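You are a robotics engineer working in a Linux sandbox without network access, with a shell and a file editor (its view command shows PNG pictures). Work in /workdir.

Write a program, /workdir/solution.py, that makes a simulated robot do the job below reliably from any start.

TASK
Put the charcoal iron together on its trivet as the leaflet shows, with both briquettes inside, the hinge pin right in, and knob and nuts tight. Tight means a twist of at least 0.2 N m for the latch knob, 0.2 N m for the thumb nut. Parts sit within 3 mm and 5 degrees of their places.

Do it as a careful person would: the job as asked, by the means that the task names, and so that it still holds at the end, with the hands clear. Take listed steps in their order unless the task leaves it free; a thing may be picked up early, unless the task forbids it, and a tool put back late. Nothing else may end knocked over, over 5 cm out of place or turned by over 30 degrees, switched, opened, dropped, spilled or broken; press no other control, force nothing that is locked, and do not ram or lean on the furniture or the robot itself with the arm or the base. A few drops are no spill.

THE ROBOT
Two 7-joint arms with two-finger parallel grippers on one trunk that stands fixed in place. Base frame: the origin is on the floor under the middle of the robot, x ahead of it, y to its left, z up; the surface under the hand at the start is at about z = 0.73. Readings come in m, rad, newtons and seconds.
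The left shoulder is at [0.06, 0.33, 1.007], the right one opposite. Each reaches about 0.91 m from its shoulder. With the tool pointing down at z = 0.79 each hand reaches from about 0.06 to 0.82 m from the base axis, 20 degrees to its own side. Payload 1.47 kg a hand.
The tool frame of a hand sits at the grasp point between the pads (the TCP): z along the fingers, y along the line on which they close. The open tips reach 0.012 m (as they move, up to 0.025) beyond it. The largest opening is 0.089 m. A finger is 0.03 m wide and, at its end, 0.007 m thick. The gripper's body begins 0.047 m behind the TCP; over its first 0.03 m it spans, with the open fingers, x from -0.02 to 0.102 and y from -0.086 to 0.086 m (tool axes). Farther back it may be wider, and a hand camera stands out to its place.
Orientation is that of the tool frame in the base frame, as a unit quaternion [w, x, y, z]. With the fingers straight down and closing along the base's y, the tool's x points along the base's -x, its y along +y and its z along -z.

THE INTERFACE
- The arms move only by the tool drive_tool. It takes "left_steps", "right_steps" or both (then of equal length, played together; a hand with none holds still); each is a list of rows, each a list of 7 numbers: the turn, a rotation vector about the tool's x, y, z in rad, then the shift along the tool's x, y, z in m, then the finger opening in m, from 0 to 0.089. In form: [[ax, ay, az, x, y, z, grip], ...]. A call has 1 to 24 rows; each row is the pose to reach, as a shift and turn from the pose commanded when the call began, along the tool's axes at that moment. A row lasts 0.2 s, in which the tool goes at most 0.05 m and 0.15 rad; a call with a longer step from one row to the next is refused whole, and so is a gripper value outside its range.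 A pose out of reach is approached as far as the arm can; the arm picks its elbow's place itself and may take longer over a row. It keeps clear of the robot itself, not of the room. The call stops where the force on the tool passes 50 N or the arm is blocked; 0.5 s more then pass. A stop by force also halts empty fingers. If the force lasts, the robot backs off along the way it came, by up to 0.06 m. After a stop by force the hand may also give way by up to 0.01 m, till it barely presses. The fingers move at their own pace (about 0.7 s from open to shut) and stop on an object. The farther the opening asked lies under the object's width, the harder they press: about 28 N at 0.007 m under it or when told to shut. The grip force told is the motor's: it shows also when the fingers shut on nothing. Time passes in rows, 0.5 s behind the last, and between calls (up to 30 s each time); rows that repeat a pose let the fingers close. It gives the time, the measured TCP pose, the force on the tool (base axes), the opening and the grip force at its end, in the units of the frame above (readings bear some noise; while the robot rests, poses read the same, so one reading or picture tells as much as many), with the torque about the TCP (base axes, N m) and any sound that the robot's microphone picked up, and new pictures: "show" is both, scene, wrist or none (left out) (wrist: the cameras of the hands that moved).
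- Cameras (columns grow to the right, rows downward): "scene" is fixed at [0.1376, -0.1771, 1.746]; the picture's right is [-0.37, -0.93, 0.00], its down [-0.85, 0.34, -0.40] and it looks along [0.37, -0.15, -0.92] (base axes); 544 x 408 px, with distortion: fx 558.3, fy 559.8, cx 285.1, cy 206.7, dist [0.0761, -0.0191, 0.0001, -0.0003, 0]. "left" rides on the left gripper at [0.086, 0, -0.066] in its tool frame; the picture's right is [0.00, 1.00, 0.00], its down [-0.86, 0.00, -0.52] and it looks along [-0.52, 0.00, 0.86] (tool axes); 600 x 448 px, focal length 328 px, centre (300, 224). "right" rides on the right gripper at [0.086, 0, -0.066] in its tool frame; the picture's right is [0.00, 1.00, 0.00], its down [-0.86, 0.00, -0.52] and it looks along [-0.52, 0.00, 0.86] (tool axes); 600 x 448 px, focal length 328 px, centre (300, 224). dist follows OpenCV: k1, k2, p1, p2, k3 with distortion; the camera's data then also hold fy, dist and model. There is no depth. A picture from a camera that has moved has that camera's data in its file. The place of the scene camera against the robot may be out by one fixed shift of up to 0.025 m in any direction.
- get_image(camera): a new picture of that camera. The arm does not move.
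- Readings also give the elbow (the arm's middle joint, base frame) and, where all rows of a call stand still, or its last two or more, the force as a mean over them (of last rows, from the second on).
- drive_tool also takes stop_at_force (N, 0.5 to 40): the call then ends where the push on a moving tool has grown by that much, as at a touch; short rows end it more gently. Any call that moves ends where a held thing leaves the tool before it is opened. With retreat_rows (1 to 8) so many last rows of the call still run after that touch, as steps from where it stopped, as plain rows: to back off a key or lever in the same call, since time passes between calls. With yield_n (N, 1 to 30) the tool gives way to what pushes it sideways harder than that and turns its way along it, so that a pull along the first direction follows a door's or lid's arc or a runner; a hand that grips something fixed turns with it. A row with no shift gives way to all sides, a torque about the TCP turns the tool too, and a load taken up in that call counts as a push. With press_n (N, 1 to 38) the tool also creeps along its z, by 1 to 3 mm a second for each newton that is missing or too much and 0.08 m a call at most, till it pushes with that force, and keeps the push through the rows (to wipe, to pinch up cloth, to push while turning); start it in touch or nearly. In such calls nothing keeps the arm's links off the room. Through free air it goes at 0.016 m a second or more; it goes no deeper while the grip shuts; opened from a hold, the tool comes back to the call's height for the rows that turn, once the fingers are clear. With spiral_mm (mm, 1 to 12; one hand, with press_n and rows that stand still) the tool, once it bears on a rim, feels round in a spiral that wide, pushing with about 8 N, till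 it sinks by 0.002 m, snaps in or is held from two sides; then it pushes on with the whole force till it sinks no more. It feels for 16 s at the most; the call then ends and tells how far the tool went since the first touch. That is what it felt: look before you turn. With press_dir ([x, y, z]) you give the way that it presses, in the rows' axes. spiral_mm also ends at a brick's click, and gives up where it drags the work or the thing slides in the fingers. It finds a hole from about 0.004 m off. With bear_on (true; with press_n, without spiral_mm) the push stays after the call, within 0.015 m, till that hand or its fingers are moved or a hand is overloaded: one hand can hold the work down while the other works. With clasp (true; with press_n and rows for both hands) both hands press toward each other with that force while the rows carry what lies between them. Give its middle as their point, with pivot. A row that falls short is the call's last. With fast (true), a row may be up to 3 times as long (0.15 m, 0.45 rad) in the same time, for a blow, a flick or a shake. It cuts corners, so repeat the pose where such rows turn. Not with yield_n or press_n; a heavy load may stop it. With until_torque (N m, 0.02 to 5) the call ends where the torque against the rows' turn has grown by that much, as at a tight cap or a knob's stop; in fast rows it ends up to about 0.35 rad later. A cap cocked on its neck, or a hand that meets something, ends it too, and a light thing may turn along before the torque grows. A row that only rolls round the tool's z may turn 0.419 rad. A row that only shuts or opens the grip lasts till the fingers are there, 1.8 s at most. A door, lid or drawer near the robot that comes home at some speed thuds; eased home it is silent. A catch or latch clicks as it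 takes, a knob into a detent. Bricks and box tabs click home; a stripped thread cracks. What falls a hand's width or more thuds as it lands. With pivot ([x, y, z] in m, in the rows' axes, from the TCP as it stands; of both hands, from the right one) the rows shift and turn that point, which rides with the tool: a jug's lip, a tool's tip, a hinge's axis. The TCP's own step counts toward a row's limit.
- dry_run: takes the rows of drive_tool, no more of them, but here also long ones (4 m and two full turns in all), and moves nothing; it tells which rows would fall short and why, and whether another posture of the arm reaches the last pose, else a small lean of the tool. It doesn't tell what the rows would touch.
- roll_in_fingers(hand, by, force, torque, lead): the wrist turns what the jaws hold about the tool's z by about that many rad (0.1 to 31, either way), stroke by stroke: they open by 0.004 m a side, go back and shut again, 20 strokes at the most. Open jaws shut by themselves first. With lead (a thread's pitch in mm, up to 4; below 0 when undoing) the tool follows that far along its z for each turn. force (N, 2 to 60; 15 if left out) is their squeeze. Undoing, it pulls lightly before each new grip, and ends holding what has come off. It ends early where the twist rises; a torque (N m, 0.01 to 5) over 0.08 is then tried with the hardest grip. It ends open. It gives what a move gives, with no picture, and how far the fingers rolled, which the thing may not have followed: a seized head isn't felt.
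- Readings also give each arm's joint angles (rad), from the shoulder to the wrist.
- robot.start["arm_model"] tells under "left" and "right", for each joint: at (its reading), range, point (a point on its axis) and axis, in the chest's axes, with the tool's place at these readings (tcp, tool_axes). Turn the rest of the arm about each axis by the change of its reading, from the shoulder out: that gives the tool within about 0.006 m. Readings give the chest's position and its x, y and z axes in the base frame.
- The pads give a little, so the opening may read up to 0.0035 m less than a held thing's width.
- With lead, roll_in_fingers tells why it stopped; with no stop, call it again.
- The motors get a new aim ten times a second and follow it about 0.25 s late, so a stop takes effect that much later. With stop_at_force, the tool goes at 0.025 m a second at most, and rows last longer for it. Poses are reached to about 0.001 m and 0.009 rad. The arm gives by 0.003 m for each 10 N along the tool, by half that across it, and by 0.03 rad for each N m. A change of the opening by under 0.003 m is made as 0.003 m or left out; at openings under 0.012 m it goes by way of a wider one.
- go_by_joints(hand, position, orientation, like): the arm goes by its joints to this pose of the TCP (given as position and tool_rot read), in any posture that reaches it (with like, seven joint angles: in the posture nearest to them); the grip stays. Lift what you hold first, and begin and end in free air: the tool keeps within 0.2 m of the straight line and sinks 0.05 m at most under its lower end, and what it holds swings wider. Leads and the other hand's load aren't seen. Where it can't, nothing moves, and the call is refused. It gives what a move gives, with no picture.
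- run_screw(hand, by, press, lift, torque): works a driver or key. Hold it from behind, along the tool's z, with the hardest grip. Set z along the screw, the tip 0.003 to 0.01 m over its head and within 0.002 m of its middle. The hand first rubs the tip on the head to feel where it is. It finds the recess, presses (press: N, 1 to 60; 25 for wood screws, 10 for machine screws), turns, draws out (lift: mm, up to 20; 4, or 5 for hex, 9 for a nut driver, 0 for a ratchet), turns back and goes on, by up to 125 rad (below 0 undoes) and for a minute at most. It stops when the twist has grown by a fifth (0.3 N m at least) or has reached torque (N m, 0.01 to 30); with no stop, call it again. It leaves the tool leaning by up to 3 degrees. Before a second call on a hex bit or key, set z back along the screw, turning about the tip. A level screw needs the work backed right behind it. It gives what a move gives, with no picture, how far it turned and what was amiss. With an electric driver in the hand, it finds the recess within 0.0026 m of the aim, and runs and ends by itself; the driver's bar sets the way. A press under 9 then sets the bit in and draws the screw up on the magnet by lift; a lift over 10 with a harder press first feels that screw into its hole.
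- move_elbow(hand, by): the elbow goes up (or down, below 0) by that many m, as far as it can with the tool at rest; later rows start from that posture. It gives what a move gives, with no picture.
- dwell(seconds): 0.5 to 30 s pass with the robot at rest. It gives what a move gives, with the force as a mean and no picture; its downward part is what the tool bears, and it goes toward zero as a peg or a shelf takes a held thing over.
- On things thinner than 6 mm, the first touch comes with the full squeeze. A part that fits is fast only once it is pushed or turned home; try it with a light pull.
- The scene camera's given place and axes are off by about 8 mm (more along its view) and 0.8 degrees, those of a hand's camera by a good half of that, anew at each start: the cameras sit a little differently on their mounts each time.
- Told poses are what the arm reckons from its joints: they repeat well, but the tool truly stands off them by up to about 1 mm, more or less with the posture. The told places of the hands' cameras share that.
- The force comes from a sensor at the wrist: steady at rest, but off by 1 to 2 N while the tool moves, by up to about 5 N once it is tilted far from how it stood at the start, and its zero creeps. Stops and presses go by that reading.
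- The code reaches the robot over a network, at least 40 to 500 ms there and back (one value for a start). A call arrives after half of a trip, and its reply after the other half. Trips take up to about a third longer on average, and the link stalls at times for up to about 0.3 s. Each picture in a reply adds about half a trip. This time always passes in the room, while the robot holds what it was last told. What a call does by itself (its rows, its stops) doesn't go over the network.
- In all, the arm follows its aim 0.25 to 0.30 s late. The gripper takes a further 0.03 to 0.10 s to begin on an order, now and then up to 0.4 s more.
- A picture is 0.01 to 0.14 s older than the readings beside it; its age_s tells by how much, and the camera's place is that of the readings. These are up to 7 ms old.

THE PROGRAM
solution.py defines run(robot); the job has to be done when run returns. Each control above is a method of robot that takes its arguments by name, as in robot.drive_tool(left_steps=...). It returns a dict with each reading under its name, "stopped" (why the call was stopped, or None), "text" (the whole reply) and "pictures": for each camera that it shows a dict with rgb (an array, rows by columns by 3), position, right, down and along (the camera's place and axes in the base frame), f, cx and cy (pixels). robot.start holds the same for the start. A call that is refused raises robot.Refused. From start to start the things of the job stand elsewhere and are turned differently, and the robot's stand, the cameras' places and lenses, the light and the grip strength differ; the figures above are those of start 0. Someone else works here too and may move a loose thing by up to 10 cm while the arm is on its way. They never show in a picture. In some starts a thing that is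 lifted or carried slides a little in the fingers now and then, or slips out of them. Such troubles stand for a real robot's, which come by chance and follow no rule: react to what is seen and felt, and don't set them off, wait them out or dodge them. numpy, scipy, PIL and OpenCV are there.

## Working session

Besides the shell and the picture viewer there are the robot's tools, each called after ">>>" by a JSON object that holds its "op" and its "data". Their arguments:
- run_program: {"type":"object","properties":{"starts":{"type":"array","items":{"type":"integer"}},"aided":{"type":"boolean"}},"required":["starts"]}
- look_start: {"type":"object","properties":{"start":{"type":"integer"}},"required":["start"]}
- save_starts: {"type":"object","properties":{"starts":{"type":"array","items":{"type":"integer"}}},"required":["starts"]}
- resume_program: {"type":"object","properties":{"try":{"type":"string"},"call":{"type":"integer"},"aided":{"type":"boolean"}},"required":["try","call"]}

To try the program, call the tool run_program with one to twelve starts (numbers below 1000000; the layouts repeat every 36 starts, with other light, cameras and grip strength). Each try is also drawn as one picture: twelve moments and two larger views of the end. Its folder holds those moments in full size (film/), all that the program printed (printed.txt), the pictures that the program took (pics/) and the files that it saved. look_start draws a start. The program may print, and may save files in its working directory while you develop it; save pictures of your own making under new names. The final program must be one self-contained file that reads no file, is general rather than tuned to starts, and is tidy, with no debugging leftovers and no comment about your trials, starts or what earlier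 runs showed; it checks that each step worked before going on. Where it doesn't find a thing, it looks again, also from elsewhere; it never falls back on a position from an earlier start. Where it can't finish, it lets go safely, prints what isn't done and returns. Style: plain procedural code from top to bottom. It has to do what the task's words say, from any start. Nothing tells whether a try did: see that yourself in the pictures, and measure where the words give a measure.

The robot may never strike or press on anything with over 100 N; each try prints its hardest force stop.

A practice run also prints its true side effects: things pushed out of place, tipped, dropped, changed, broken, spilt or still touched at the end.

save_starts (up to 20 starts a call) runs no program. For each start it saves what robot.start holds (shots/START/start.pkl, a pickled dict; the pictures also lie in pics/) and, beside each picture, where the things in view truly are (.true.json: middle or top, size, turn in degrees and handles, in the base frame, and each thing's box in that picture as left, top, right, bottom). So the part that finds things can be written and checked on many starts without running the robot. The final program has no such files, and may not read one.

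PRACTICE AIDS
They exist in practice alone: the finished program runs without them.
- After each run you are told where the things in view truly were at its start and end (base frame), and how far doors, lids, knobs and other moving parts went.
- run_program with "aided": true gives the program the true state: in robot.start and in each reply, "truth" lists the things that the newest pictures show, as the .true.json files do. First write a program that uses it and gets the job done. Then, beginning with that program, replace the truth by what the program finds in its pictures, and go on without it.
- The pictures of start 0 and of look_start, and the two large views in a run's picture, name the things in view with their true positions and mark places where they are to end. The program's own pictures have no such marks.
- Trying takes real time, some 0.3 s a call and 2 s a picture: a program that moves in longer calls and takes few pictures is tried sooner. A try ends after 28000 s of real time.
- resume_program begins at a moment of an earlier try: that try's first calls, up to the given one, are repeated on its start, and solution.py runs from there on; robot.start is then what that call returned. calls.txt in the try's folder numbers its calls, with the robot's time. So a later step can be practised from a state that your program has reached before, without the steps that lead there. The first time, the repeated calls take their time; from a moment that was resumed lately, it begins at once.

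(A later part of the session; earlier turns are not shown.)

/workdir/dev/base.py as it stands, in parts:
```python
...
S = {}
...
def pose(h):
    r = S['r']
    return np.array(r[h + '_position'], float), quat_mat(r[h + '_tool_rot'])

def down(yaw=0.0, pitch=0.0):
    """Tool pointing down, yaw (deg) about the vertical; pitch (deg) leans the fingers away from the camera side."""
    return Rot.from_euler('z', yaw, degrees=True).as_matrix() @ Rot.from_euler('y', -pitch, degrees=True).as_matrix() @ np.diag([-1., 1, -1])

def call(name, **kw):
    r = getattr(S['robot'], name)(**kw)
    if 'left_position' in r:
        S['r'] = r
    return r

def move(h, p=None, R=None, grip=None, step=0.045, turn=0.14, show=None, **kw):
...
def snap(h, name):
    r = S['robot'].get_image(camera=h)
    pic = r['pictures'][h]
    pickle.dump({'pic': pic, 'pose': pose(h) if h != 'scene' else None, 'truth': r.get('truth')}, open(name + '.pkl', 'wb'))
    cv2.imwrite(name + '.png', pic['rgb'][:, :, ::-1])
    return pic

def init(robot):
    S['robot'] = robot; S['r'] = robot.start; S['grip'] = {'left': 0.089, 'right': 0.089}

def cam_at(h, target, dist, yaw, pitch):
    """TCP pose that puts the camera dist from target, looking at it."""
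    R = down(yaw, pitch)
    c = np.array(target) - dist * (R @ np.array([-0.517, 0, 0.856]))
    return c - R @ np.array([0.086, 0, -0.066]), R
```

View /workdir/tmp/m.png

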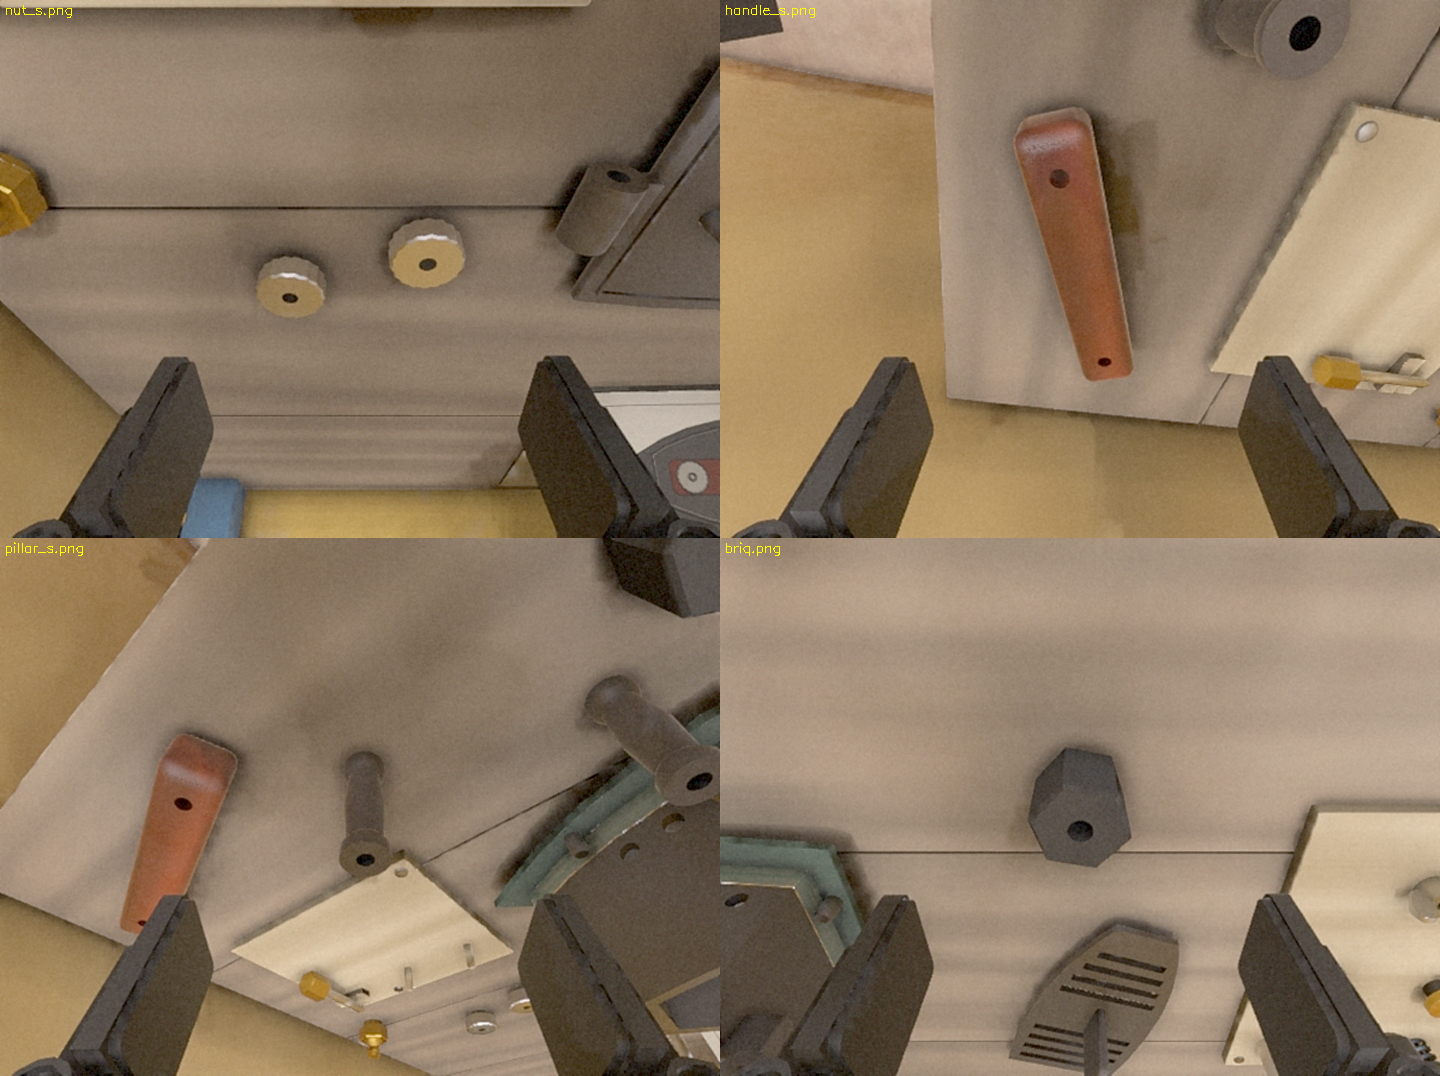

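View /workdir/tmp/a.png

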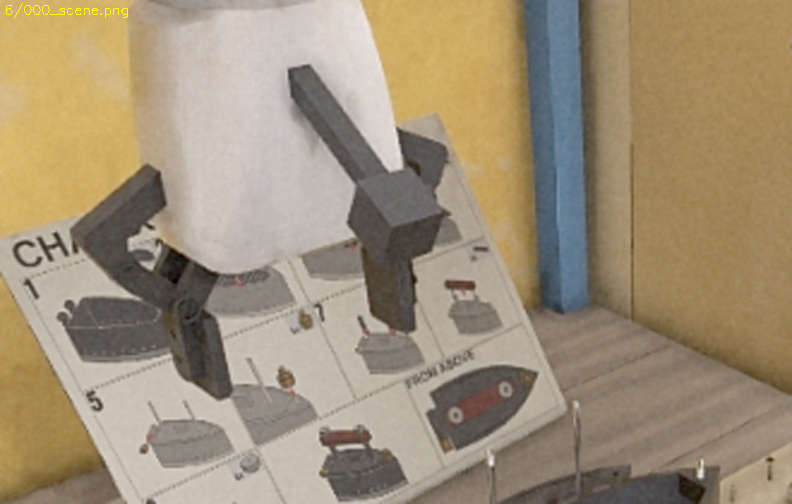

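```bash
cd /workdir; cat > tools/calib.py <<'E'
import pickle, glob, sys, numpy as np, cv2
from scipy.optimize import least_squares
from scipy.spatial.transform import Rotation as Rot
def load(f):
    d=pickle.load(open(f,'rb')); p=d['pic']
    return dict(name=f.split('/')[-1][:-4], rgb=p['rgb'], c=np.array(p['position']), R=np.array([p['right'],p['down'],p['along']]).T, f=p['f'], cx=p['cx'], cy=p['cy'], tp=d['pose'][0], tR=d['pose'][1], raw=p)
def corr(v,x):
    return v['c']+v['R']@x[3:6], v['R']@Rot.from_rotvec(x[:3]).as_matrix()
def proj(v,P,x):
    c,R=corr(v,x); q=(np.asarray(P)-c)@R
    return q[...,:2]/q[...,2:]*v['f']+[v['cx']-.5,v['cy']-.5]
def rays(v,uv,x):
    c,R=corr(v,x); uv=np.atleast_2d(uv)
    d=np.c_[(uv-[v['cx']-.5,v['cy']-.5])/v['f'],np.ones(len(uv))]@R.T
    return c,d/np.linalg.norm(d,axis=1,keepdims=True)
def rect(v,x,z,x0,x1,y0,y1,s):
    X,Y=np.meshgrid(np.arange(x0,x1,s),np.arange(y0,y1,s),indexing='ij')
    uv=proj(v,np.stack([X,Y,np.full_like(X,z)],-1),x).astype(np.float32)
    return cv2.remap(v['rgb'],uv[...,0],uv[...,1],cv2.INTER_CUBIC)
if __name__=='__main__':
    V=[load(f) for f in sorted(glob.glob(sys.argv[1]+'/*.pkl')) if 'scene' not in f]
    for v in V[:6]: print(v['name'], (v['tR'].T@(v['c']-v['tp'])).round(5), Rot.from_matrix(v['tR'].T@v['R']).as_rotvec().round(4), [k for k in v['raw'] if k!='rgb'])
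    sift=cv2.SIFT_create(contrastThreshold=0.02)
    mask=np.full((448,600),255,np.uint8); mask[290:,:190]=0; mask[290:,420:]=0
    for v in V:
        g=(255*(cv2.cvtColor(v['rgb'],cv2.COLOR_RGB2GRAY)/255.)**.6).astype(np.uint8)
        k,d=sift.detectAndCompute(g,mask); v['k']=np.array([p.pt for p in k])-.25; v['d']=d
    M=[]; bf=cv2.BFMatcher()
    def gap(a,b,ua,ub,x):
        ca,da=rays(a,ua,x); cb,db=rays(b,ub,x); n=np.cross(da,db); nn=np.linalg.norm(n,axis=1)
        e=(n@(cb-ca))/nn; ta=np.einsum('ij,ij->i',np.cross(cb-ca,db),n)/nn**2
        return e,ta,ca+da*ta[:,None]
    for i,a in enumerate(V):
        for b in V[:i]:
            if np.linalg.norm(a['c']-b['c'])<0.03: continue
            m=[p for p,q in bf.knnMatch(a['d'],b['d'],k=2) if p.distance<0.7*q.distance]
            if len(m)<5: continue
            ua=a['k'][[p.queryIdx for p in m]]; ub=b['k'][[p.trainIdx for p in m]]
            e,t,P=gap(a,b,ua,ub,np.zeros(6)); ok=(abs(e)<0.012)&(t>0.08)&(t<0.6)&(P[:,2]>0.71)
            if ok.sum()>=4: M.append((a,b,ua[ok][:25],ub[ok][:25],t[ok][:25]))
    print(len(M),sum(len(m[2]) for m in M))
    r=least_squares(lambda x:np.concatenate([gap(a,b,ua,ub,x)[0]/t*328 for a,b,ua,ub,t in M]),np.zeros(6),loss='cauchy',x_scale=[.01]*3+[.004]*3)
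    print(r.x.round(5),np.median(abs(r.fun)), np.sqrt(np.diag(np.linalg.inv(r.jac.T@r.jac))).round(5))
    np.save(sys.argv[1]+'/cal.npy',r.x)
E
python3 tools/calib.py runs/004_start0; python3 -c "import torch" ; python3 -c "import numba"; python3 -c "import matplotlib; print('mpl')"; python3 -c "import sklearn"; python3 --version
```

```text
body_f [ 0.08626 -0.00082 -0.06533] [-0.4269 -0.4265  1.5314] ['position', 'right', 'down', 'along', 'f', 'cx', 'cy', 'age_s']
body_s2 [ 0.08568 -0.0005  -0.06555] [-0.426  -0.4265  1.5292] ['position', 'right', 'down', 'along', 'f', 'cx', 'cy', 'age_s']
body_top [ 0.08589 -0.00093 -0.06597] [-0.4266 -0.4264  1.5297] ['position', 'right', 'down', 'along', 'f', 'cx', 'cy', 'age_s']
briq [ 0.08577 -0.00051 -0.06647] [-0.4269 -0.4256  1.532 ] ['position', 'right', 'down', 'along', 'f', 'cx', 'cy', 'age_s']
grate_f [ 0.08527 -0.00066 -0.0656 ] [-0.4255 -0.4245  1.531 ] ['position', 'right', 'down', 'along', 'f', 'cx', 'cy', 'age_s']
grate_s [ 0.08557 -0.00095 -0.06564] [-0.4259 -0.4247  1.5307] ['position', 'right', 'down', 'along', 'f', 'cx', 'cy', 'age_s']
84 1165
[-0.00131 -0.00102  0.00106 -0.00107 -0.00114  0.00177] 0.3942841979409232 [0.00064 0.00066 0.00053 0.00028 0.00026 0.00026]
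Python 3.13.15Traceback (most recent call last):
  File "<string>", line 1, in <module>
    import torch
ModuleNotFoundError: No module named 'torch'
Traceback (most recent call last):
  File "<string>", line 1, in <module>
    import numba
ModuleNotFoundError: No module named 'numba'
Traceback (most recent call last):
  File "<string>", line 1, in <module>
    import matplotlib; print('mpl')
    ^^^^^^^^^^^^^^^^^
ModuleNotFoundError: No module named 'matplotlib'
Traceback (most recent call last):
  File "<string>", line 1, in <module>
    import sklearn
ModuleNotFoundError: No module named 'sklearn'
```

```bash
cd /workdir; cat > tools/rv.py <<'E'
import sys; sys.path.insert(0,'/workdir/tools')
from calib import *
def plane(v,x,o,u,w,a0,a1,b0,b1,s,g=0.6,grid=10):
    """picture resampled on the plane o + a*u (columns) + b*w (rows), a,b in mm"""
    B,A=np.meshgrid(np.arange(b0,b1,s),np.arange(a0,a1,s),indexing='ij')
    P=np.array(o)+1e-3*(A[...,None]*np.array(u)+B[...,None]*np.array(w))
    uv=proj(v,P,x).astype(np.float32)
    im=cv2.remap(v['rgb'],uv[...,0],uv[...,1],cv2.INTER_CUBIC)[:,:,::-1]
    im=np.clip(255*(im/max(60,np.percentile(im,98)))**g,0,255).astype(np.uint8).copy()
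    for a in range(int(np.ceil(a0/grid))*grid,int(a1),grid):
        cv2.putText(im,str(a),(int((a-a0)/s)-8,10),0,0.33,(0,255,255),1)
        for b in range(int(np.ceil(b0/grid))*grid,int(b1),grid):
            cv2.drawMarker(im,(int(round((a-a0)/s)),int(round((b-b0)/s))),(0,255,255) if a*b else (0,0,255),0,4,1)
    for b in range(int(np.ceil(b0/grid))*grid,int(b1),grid): cv2.putText(im,str(b),(0,int((b-b0)/s)+3),0,0.33,(0,255,255),1)
    cv2.putText(im,v['name'],(30,25),0,0.45,(0,255,0),1)
    return im
def tri(obs,x):
    A=np.zeros((3,3)); b=np.zeros(3)
    for v,uv in obs:
        c,d=rays(v,np.array(uv,float),x); M=np.eye(3)-np.outer(d[0],d[0]); A+=M; b+=M@c
    P=np.linalg.solve(A,b)
    return P,[np.linalg.norm(proj(v,P,x)-uv).round(1) for v,uv in obs]
def tile(ims,cols):
    h=max(i.shape[0] for i in ims); w=max(i.shape[1] for i in ims); rows=(len(ims)+cols-1)//cols
    M=np.zeros((rows*h,cols*w,3),np.uint8)
    for k,i in enumerate(ims):
        r,c=divmod(k,cols); M[r*h:r*h+i.shape[0],c*w:c*w+i.shape[1]]=i
    return M
def loadall(d):
    return {v['name']:v for v in (load(f) for f in sorted(glob.glob(d+'/*.pkl')) if 'scene' not in f)}, np.load(d+'/cal.npy')
E
cat > dev/kin.py <<'E'

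def fk(h, q):
    m = S['model'][h]
    R, p = np.eye(3), np.zeros(3)
    pts, axes = [], []
    for a, c, d in zip(np.array(m['axis']), np.array(m['point']), np.asarray(q) - m['at']):
        pts.append(R @ c + p); axes.append(R @ a)
        Q = Rot.from_rotvec(a / np.linalg.norm(a) * d).as_matrix()
        p = p + R @ (c - Q @ c); R = R @ Q
    o = S['chest']
    return R @ m['tcp'] + p + o, R @ np.array(m['tool_axes']).T, np.array(pts) + o, np.array(axes)

def ik(h, p, R, q0):
    lim = np.array(S['model'][h]['range'])
    q = np.array(q0, float)
    for _ in range(120):
        t, T, pts, axes = fk(h, q)
        e = np.r_[p - t, 0.3 * Rot.from_matrix(R @ T.T).as_rotvec()]
        J = np.vstack([np.cross(axes, t - pts).T, 0.3 * axes.T])
        Ji = J.T @ np.linalg.inv(J @ J.T + 4e-4 * np.eye(6))
        pull = np.array([0, 0, -q[2], 0, -q[4], 0, 0]) * 0.2
        dq = Ji @ e + (np.eye(7) - np.linalg.pinv(J) @ J) @ pull
        q = np.clip(q + dq * min(1, 0.3 / (abs(dq).max() + 1e-9)), lim[:, 0] + 0.05, lim[:, 1] - 0.05)
        if np.linalg.norm(e) < 2e-4 and abs(dq).max() < 2e-3: break
    return q, np.linalg.norm(e)

def go(h, p, R):
    best = None
    for q7 in (-2, 0, 2):
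        o = np.array(p) - np.array(S['model'][h]['point'][0])
        az = np.arctan2(o[1], o[0]) * S['model'][h]['axis'][0][2]
        q, e = ik(h, np.array(p), R, [az, 0.1, 0, 1.5, 0, 1.4, q7])
        if best is None or e + 1e-4 * abs(q[6]) < best[0]: best = e + 1e-4 * abs(q[6]), q, e
    if best[2] > 2e-3: print('IK fails', p, best[2]); return None
    x, y, z, w = Rot.from_matrix(R).as_quat()
    try:
        return call('go_by_joints', hand=h, position=[float(v) for v in p], orientation=[w, x, y, z], like=[float(v) for v in best[1]])
    except S['robot'].Refused as e:
        print('refused', e)
E
python3 - <<'E'
import re
s=open('/workdir/dev/base.py').read()
s=s.replace("r = S['robot'].get_image(camera=h)","r = call('get_image', camera=h)")
s=s.replace("S['robot'] = robot;","S['model'] = robot.start.get('arm_model'); S['chest'] = np.array(robot.start['chest position']); S['robot'] = robot;")
open('/workdir/dev/base.py','w').write(s)
E
cat > dev/e3.py <<'E'
def run(robot):
    init(robot)
    move('left', [0.35, 0.35, 1.05])
    move('right', [0.45, -0.3, 1.05])
    views = [
     ('body_top', [0.46,-0.293,0.80], 0.24, 0, -31),
     ('body_top2', [0.46,-0.293,0.80], 0.24, 180, -31),
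     ('body_top3', [0.46,-0.293,0.80], 0.24, 90, -20),
     ('hinge_f', [0.46,-0.2,0.82], 0.16, 0, 35),
     ('hinge_top', [0.46,-0.2,0.82], 0.14, 0, -31),
     ('hinge_b', [0.46,-0.2,0.82], 0.16, 180, 10),
     ('hinge_s', [0.46,-0.2,0.82], 0.16, 270, 10),
     ('nose_top', [0.46,-0.38,0.82], 0.14, 0, -31),
     ('nose_f', [0.46,-0.38,0.82], 0.15, 0, 35),
     ('nose_s', [0.46,-0.38,0.82], 0.15, 90, 20),
     ('lid_top', [0.591,-0.316,0.74], 0.23, 0, -31),
     ('lid_top2', [0.591,-0.316,0.74], 0.23, 180, -31),
     ('lid_f', [0.591,-0.316,0.76], 0.22, 0, 0),
     ('lid_b', [0.591,-0.316,0.76], 0.22, 180, 5),
     ('lid_s1', [0.591,-0.36,0.76], 0.22, 90, 15),
     ('lid_s2', [0.591,-0.28,0.76], 0.22, 270, 15),
     ('grate_top', [0.538,-0.069,0.745], 0.18, 70, -31),
     ('grate_f', [0.538,-0.069,0.745], 0.18, 0, 15),
     ('grate_s', [0.538,-0.069,0.745], 0.18, 70, 10),
     ('grate_s2', [0.538,-0.069,0.745], 0.18, 250, 15),
     ('grate_b', [0.538,-0.069,0.745], 0.18, 160, 10),
     ('pin_top', [0.488,-0.57,0.746], 0.15, 0, -31),
     ('pin_f', [0.488,-0.57,0.746], 0.15, 0, 15),
     ('pin_s', [0.488,-0.57,0.746], 0.14, 270, 20),
     ('knob_s', [0.579,-0.607,0.745], 0.13, 300, 35),
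     ('knob_top', [0.579,-0.607,0.745], 0.15, 0, -31),
     ('nut_top', [0.615,-0.49,0.74], 0.15, 0, -31),
     ('nut_s', [0.615,-0.49,0.74], 0.14, 0, 30),
     ('handle_top', [0.314,-0.525,0.745], 0.17, 20, -31),
     ('handle_s', [0.314,-0.525,0.745], 0.17, 200, 10),
     ('pillar_s', [0.345,-0.422,0.76], 0.14, 90, 30),
     ('pillar_top', [0.345,-0.422,0.78], 0.14, 0, -31),
     ('briq', [0.38,-0.081,0.75], 0.15, 0, 10),
     ('briq_top', [0.38,-0.081,0.75], 0.15, 0, -31),
    ]
    for n, t, d, yaw, pitch in views:
        p, R = cam_at('right', t, d, yaw, pitch)
        p0, R0 = pose('right')
        move('right', [p0[0], p0[1], max(p0[2], 0.97)])
        r = go('right', [p[0], p[1], max(p[2], 0.97)], R)
        if r is None: continue
        q = r['right_joint angles']
        r = move('right', p, R)
        call('dwell', seconds=0.5)
        print(n, p.round(3), pose('right')[0], q, r['right_joint angles'], r['stopped'], r['time'])
        snap('right', n)
    p0, R0 = pose('right')
    move('right', [p0[0], p0[1], 1.0])
    go('right', [0.6, -0.2, 1.0], down(0, 30))
    for g in (0.089, 0.07, 0.05, 0.035, 0.025, 0.015, 0.0):
        r = move('right', grip=g); call('dwell', seconds=0.5); print(g, S['r']['right_grip_width'], S['r']['right_gripper_force'])
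        snap('right', 'fing%02d' % (g * 1000))
E
cat dev/base.py dev/kin.py dev/e3.py > solution.py
```

```text
(no output)
```

>>> {"op": "run_program", "data": {"starts": [0], "aided": true}}

```text
start 0: the program ran to its end; ended at 271 s after 171 calls; force stops 0; side effects: none; picture: runs/005_start0/film.png
truly, at the start (base frame, m): fire grate middle [0.538, -0.069, 0.754], turned 160.0 degrees; charcoal briquette middle [0.38, -0.081, 0.748], turned -132.0 degrees; charcoal briquette middle [0.334, -0.291, 0.748], turned 91.0 degrees; iron lid middle [0.591, -0.316, 0.783], turned 87.0 degrees; hinge pin middle [0.488, -0.57, 0.746], turned -90.0 degrees; handle pillar middle [0.383, -0.324, 0.758], turned 15.0 degrees; handle pillar middle [0.345, -0.422, 0.758], turned 32.0 degrees; wooden handle middle [0.314, -0.525, 0.743], turned 111.0 degrees; latch knob middle [0.579, -0.607, 0.745], turned -10.0 degrees; thumb nut middle [0.607, -0.468, 0.737], turned 101.0 degrees; thumb nut middle [0.625, -0.519, 0.737], turned 146.0 degrees; charcoal iron body middle [0.46, -0.293, 0.791], turned -90.0 degrees; pressure screw middle [0.505, 0.065, 0.767], turned -90.0 degrees; wing nut middle [0.435, 0.095, 0.749], turned -90.0 degrees; spacer tube middle [0.58, 0.05, 0.764], turned -90.0 degrees; crank middle [0.322, 0.13, 0.741], turned 0.0 degrees
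truly, at the end (base frame, m): fire grate middle [0.538, -0.069, 0.754], turned 160.0 degrees; charcoal briquette middle [0.38, -0.081, 0.748], turned -132.0 degrees; charcoal briquette middle [0.334, -0.291, 0.748], turned 91.0 degrees; iron lid middle [0.591, -0.316, 0.783], turned 87.0 degrees; hinge pin middle [0.488, -0.57, 0.746], turned -90.0 degrees; handle pillar middle [0.383, -0.324, 0.758], turned 15.0 degrees; latch knob middle [0.579, -0.607, 0.745], turned -10.0 degrees; thumb nut middle [0.607, -0.468, 0.737], turned 101.0 degrees; thumb nut middle [0.625, -0.519, 0.737], turned 146.0 degrees; leaflet middle [0.809, -0.156, 0.863], turned -87.0 degrees; charcoal iron body middle [0.46, -0.293, 0.791], turned -90.0 degrees; lower roller middle [0.404, 0.426, 0.759], turned -180.0 degrees; spacer tube middle [0.58, 0.05, 0.764], turned -90.0 degrees; pressure screw middle [0.505, 0.065, 0.767], turned -90.0 degrees; wing nut middle [0.435, 0.18, 0.749], turned -90.0 degrees; thick washer middle [0.515, 0.195, 0.749], turned -90.0 degrees
 0.828] [ 0.5481 -0.0423  0.8293] [0.604, 0.527, -0.007, 1.292, -0.145, 1.536, -0.607] [0.592, 0.639, 0.0, 1.525, -0.166, 1.201, -0.553] None 140.9
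grate_b [ 0.559 -0.077  0.831] [ 0.5582 -0.0762  0.8304] [0.408, 0.407, 0.014, 1.478, 0.115, 1.382, 0.744] [0.405, 0.543, 0.024, 1.684, 0.131, 1.047, 0.7] None 148.1
pin_top [ 0.527 -0.57   0.795] [ 0.5274 -0.57    0.7962] [-0.305, 0.675, -0.124, 1.08, -0.136, 1.885, 2.714] [-0.284, 0.812, -0.141, 1.36, -0.112, 1.478, 2.766] None 156.7
pin_f [ 0.48  -0.57   0.808] [ 0.4797 -0.5697  0.8084] [-0.417, -0.101, -0.148, 2.215, 0.173, 0.813, 2.473] [-0.41, 0.206, -0.115, 2.377, 0.431, 0.36, 2.231] None 164.4
pin_s [ 0.488 -0.564  0.801] [ 0.4867 -0.5651  0.8017] [-0.169, -0.03, -0.202, 2.122, -0.407, 0.955, -1.723] [-0.19, 0.276, -0.237, 2.281, -0.536, 0.515, -1.524] None 174.7
knob_s [ 0.574 -0.598  0.793] [ 0.5736 -0.5983  0.7937] [-0.204, 0.101, -0.209, 2.098, -0.674, 0.543, -1.983] [-0.101, 0.489, -0.405, 2.107, -1.18, 0.176, -1.382] None 182.4
IK fails [np.float64(0.6183814395653202), np.float64(-0.607), 0.97] 0.04799096450556238
IK fails [np.float64(0.6543814395653202), np.float64(-0.49), 0.97] 0.04985215906099864
nut_s [ 0.6   -0.49   0.793] [ 0.5986 -0.4905  0.7937] [-0.047, 0.031, -0.265, 2.192, 0.387, 0.443, 2.525] [-0.274, 0.424, 0.07, 2.176, 1.155, 0.084, 1.789] None 195.2
handle_top [ 0.351 -0.512  0.814] [ 0.3517 -0.5105  0.8145] [-0.316, -0.093, -0.009, 2.147, -0.332, 1.531, 2.557] [-0.321, 0.161, -0.031, 2.335, -0.372, 1.105, 2.686] None 203.7
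handle_s [ 0.329 -0.52   0.823] [ 0.3284 -0.5192  0.8232] [-0.52, -0.393, -0.003, 2.405, -0.145, 1.243, -0.82] [-0.522, -0.127, -0.023, 2.63, -0.204, 0.768, -0.737] None 213.1
pillar_s [ 0.345 -0.437  0.813] [ 0.3448 -0.4375  0.8135] [-0.565, -0.328, -0.094, 2.382, 0.384, 1.431, 0.799] [-0.529, -0.019, -0.098, 2.573, 0.51, 0.983, 0.572] None 220.6
pillar_top [ 0.384 -0.422  0.819] [ 0.3838 -0.423   0.8191] [-0.274, 0.003, 0.075, 2.018, -0.101, 1.651, 2.962] [-0.265, 0.225, 0.056, 2.218, -0.124, 1.237, 3.005] None 228.5
briq [ 0.377 -0.081  0.813] [ 0.3766 -0.0817  0.8127] [0.696, -0.321, 0.023, 2.398, -0.136, 0.934, -2.351] [0.654, -0.002, 0.033, 2.595, -0.272, 0.429, -2.211] None 240.1
briq_top [ 0.419 -0.081  0.799] [ 0.4187 -0.0812  0.7995] [0.419, 0.286, 0.059, 1.672, 0.225, 1.67, -2.697] [0.408, 0.497, 0.086, 1.876, 0.216, 1.262, -2.768] None 246.4
0.089 0.0889 0.0
0.07 0.07 0.0
0.05 0.0499 0.1
0.035 0.0348 0.1
0.025 0.0249 0.0
0.015 0.0147 0.0
0.0 0.0 22.1
```

```bash
cd /workdir; python3 tools/calib.py runs/005_start0; python3 - <<'E'
import sys; sys.path.insert(0,'tools')
from rv import *
V,x=loadall('runs/005_start0'); print(list(V))
o=[0.46,-0.293,0.818]
ims=[plane(V[n],x,o,[0,-1,0],[1,0,0],-120,120,-55,55,0.17) for n in ('body_top','body_top2','body_top3')]
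cv2.imwrite('tmp/a.png',tile(ims,1))
E
```

```text
body_top2 [ 0.08672  0.00124 -0.0657 ] [-0.4248 -0.427   1.5309] ['position', 'right', 'down', 'along', 'f', 'cx', 'cy', 'age_s']
body_top3 [ 0.08726 -0.00017 -0.06514] [-0.4257 -0.4268  1.5306] ['position', 'right', 'down', 'along', 'f', 'cx', 'cy', 'age_s']
briq [ 0.08624 -0.00102 -0.06554] [-0.4249 -0.4261  1.5305] ['position', 'right', 'down', 'along', 'f', 'cx', 'cy', 'age_s']
briq_top [ 0.08547 -0.00093 -0.06625] [-0.4248 -0.4253  1.5302] ['position', 'right', 'down', 'along', 'f', 'cx', 'cy', 'age_s']
fing00 [ 0.08627 -0.00118 -0.0655 ] [-0.426  -0.4264  1.5287] ['position', 'right', 'down', 'along', 'f', 'cx', 'cy', 'age_s']
fing15 [ 0.08622 -0.00118 -0.06559] [-0.4261 -0.4265  1.5287] ['position', 'right', 'down', 'along', 'f', 'cx', 'cy', 'age_s']
88 1001
[ 6.00e-05 -2.38e-03  1.71e-03 -8.40e-04 -5.00e-04  1.58e-03] 0.3773361531544196 [0.00065 0.00072 0.00025 0.00021 0.00022 0.00017]
['body_top2', 'body_top3', 'briq', 'briq_top', 'fing00', 'fing15', 'fing25', 'fing35', 'fing50', 'fing70', 'fing89', 'grate_b', 'grate_f', 'grate_s', 'grate_s2', 'grate_top', 'handle_s', 'handle_top', 'hinge_b', 'hinge_f', 'hinge_s', 'hinge_top', 'knob_s', 'lid_b', 'lid_s1', 'lid_s2', 'lid_top2', 'nose_f', 'nose_s', 'nut_s', 'pillar_s', 'pillar_top', 'pin_f', 'pin_s', 'pin_top']Traceback (most recent call last):
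  File "<stdin>", line 5, in <module>
KeyError: 'body_top'
```

View /workdir/tmp/a.png

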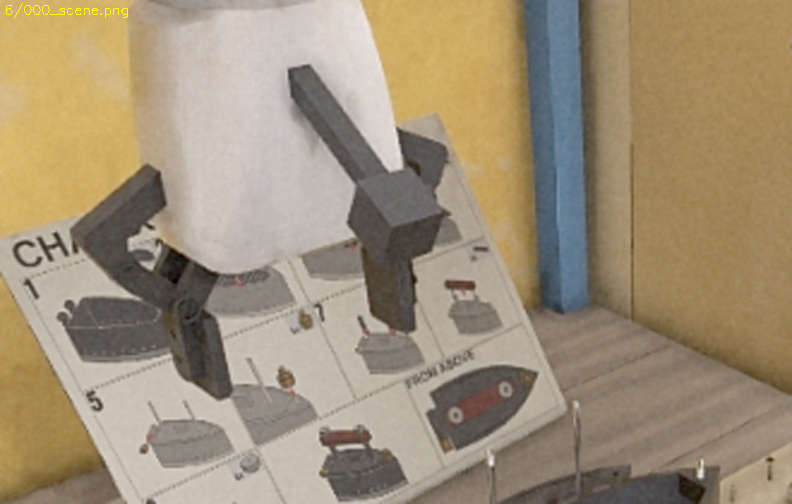

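```bash
cd /workdir; python3 - <<'E'
import sys; sys.path.insert(0,'tools')
from rv import *
V,x=loadall('runs/005_start0')
Rm=Rot.from_euler('y',-31.12,degrees=True).as_matrix()@np.array([[0,1,0],[-1,0,0],[0,0,1.]]).T
for n,v in V.items():
    tR=v['R']@Rm.T
    print(n.ljust(12),((v['c']-v['tp']-tR@[0.086,0,-0.066])*1000).round(1), (Rot.from_matrix(v['tR'].T@tR).as_rotvec()*1000).round(1), v['tp'])
o=[0.46,-0.293,0.818]
ims=[plane(V[n],x,o,[0,-1,0],[1,0,0],-120,120,-55,55,0.17) for n in ('body_top2','body_top3')]
cv2.imwrite('tmp/a.png',tile(ims,1))
E
grep -v '^\[' runs/005_start0/printed.txt | grep -E "IK|refused" | cut -c1-200
```

```text
body_top2    [ 0.8 -1.   0.1] [ 0.7 -0.1  2.7] [ 0.4207 -0.2932  0.9396]
body_top3    [ 0.4 -1.4 -0.4] [ 0.1 -0.6  2.2] [ 0.4602 -0.2809  0.9439]
briq         [-0.2 -1.2 -0.5] [0.3 0.3 2. ] [ 0.3766 -0.0817  0.8127]
briq_top     [ 0.5 -1.1 -0.1] [-0.1  0.9  1.5] [ 0.4187 -0.0812  0.7995]
fing00       [ 0.  -1.2 -0.5] [ 0.2 -0.7  0.3] [ 0.6    -0.2004  0.9998]
fing15       [ 0.  -1.2 -0.4] [ 0.2 -0.8  0.3] [ 0.6    -0.2004  0.9997]
fing25       [ 0.  -1.2 -0.5] [ 0.2 -0.7  0.3] [ 0.6    -0.2004  0.9998]
fing35       [ 0.  -1.2 -0.4] [ 0.2 -0.8  0.3] [ 0.6    -0.2004  0.9997]
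fing50       [ 0.  -1.2 -0.5] [ 0.2 -0.8  0.3] [ 0.6    -0.2004  0.9998]
fing70       [ 0.  -1.2 -0.4] [ 0.2 -0.7  0.3] [ 0.6    -0.2004  0.9997]
fing89       [ 0.  -1.4 -0.7] [-1.2 -1.   1.6] [ 0.6001 -0.2004  0.9998]
grate_b      [ 0.9 -1.3 -0.4] [ 0.6 -1.1  2.5] [ 0.5582 -0.0762  0.8304]
grate_f      [ 0.1 -1.3 -0.5] [0.5 0.7 2. ] [ 0.5087 -0.0689  0.828 ]
grate_s      [ 0.3 -1.6 -0.4] [-0.7 -1.   1. ] [ 0.5309 -0.0892  0.832 ]
grate_s2     [ 0.7 -0.5 -0.9] [-1.1  0.3  1.2] [ 0.5481 -0.0423  0.8293]
grate_top    [ 0.6 -0.9 -0.2] [ 0.4 -1.3  0.6] [ 0.5522 -0.0316  0.8258]
handle_s     [ 0.8 -0.8 -0.7] [0.1 0.4 1.7] [ 0.3284 -0.5192  0.8232]
handle_top   [ 0.1 -1.1 -0.3] [-0.9 -1.4  0.7] [ 0.3517 -0.5105  0.8145]
hinge_b      [ 1.1 -0.8 -0.3] [-0.3 -2.1  0.7] [ 0.4692 -0.1997  0.8901]
hinge_f      [ 0.1 -1.3 -0.8] [0.7 1.8 1.2] [ 0.4216 -0.201   0.8803]
hinge_s      [ 0.4 -0.9 -0.7] [0.9 0.1 0.3] [ 0.4597 -0.1905  0.8901]
hinge_top    [ 0.2 -1.4 -0.3] [-1.2  1.2  1.8] [ 0.4985 -0.2001  0.8589]
knob_s       [ 0.1 -0.6 -0.5] [ 0.3 -1.   1.7] [ 0.5736 -0.5983  0.7937]
lid_b        [ 0.9 -1.  -0.4] [1.6 0.7 1.6] [ 0.6285 -0.3165  0.8798]
lid_s1       [ 0.4 -1.7 -0.6] [ 0.1 -0.2  0.1] [ 0.5911 -0.4181  0.8716]
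lid_s2       [ 0.3 -0.7 -0.5] [ 1.1 -0.8  0.9] [ 0.5908 -0.2212  0.8705]
lid_top2     [ 0.4 -1.1 -0.1] [-0.   0.1  2.2] [ 0.5511 -0.3152  0.8688]
nose_f       [-0.  -1.4 -0.9] [ 0.9 -0.5  1.2] [ 0.4311 -0.3792  0.8762]
nose_s       [ 0.3 -1.6 -0.3] [-0.4 -1.5  0.3] [ 0.4602 -0.3936  0.8815]
nut_s        [-0.  -1.2 -0.6] [-1.3 -0.6  1.2] [ 0.5986 -0.4905  0.7937]
pillar_s     [ 0.5 -1.6 -0.5] [ 2.1 -1.1  0.7] [ 0.3448 -0.4375  0.8135]
pillar_top   [ 0.2 -1.2 -0.4] [-1.   0.2 -0.3] [ 0.3838 -0.423   0.8191]
pin_f        [-0.4 -1.3 -0.7] [-1.  -0.3  2. ] [ 0.4797 -0.5697  0.8084]
pin_s        [ 0.1 -0.3 -0.5] [ 0.7 -0.8  1.1] [ 0.4867 -0.5651  0.8017]
pin_top      [ 0.2 -1.4 -0.2] [ 0.2 -1.7  0.6] [ 0.5274 -0.57    0.7962]
IK fails [np.float64(0.49917597835472155), np.float64(-0.293), 0.97] 0.017501168708660104
IK fails [np.float64(0.4994042685887201), np.float64(-0.38), 0.97] 0.012218952500616711
IK fails [np.float64(0.6301988073781214), np.float64(-0.316), 0.97] 0.03453905222591223
IK fails [np.float64(0.56326), np.float64(-0.316), 0.97] 0.0313656113690871
IK fails [np.float64(0.6183814395653202), np.float64(-0.607), 0.97] 0.04799096450556238
IK fails [np.float64(0.6543814395653202), np.float64(-0.49), 0.97] 0.04985215906099864
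```

View /workdir/tmp/a.png

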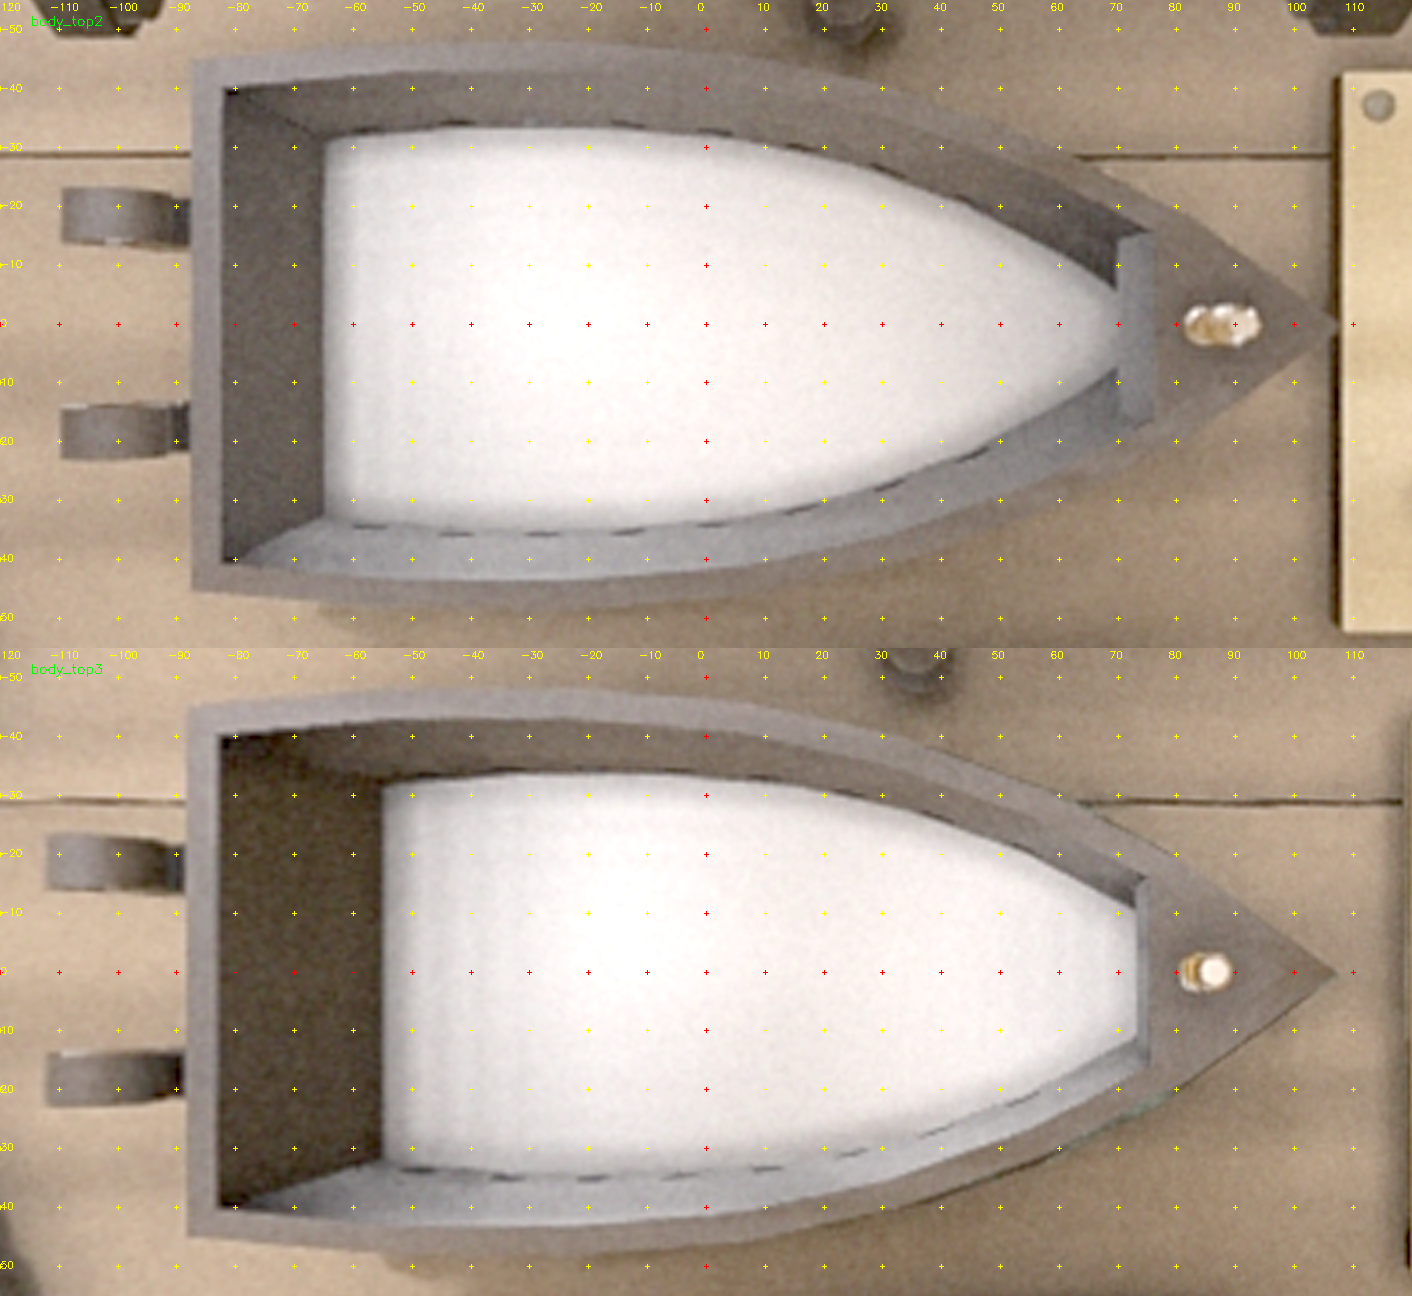

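```bash
cd /workdir; python3 - <<'E'
import sys; sys.path.insert(0,'tools')
from rv import *
V,x=loadall('runs/005_start0')
U=[0,-1,0]; Z=[0,0,-1]; X=[1,0,0]
ims=[plane(V['hinge_f'],x,[0.46-0.023,-0.293,0.8],U,Z,-125,-65,-50,10,0.13,grid=5),
 plane(V['hinge_b'],x,[0.46+0.023,-0.293,0.8],U,Z,-125,-65,-50,10,0.13,grid=5),
 plane(V['hinge_top'],x,[0.46,-0.293,0.828],U,X,-125,-65,-30,30,0.13,grid=5),
 plane(V['nose_f'],x,[0.46,-0.293,0.8],U,Z,55,115,-50,10,0.13,grid=5),
 plane(V['nose_s'],x,[0.46,-0.293-0.0845,0.8],X,Z,-30,30,-50,10,0.13,grid=5),
 plane(V['hinge_s'],x,[0.46,-0.293+0.0875,0.8],X,Z,-30,30,-50,10,0.13,grid=5),
]
cv2.imwrite('tmp/a.png',tile(ims,3))
a=np.radians(87); u=[np.cos(a),np.sin(a),0]; w=[-np.sin(a),np.cos(a),0]
ims=[plane(V['lid_top2'],x,[0.591,-0.316,0.736],u,w,-120,120,-55,55,0.17),
plane(V['lid_b'],x,[0.591,-0.316,0.73],u,Z,-120,120,-115,10,0.17)]
cv2.imwrite('tmp/b.png',tile(ims,1))
E
```

```text
(no output)
```

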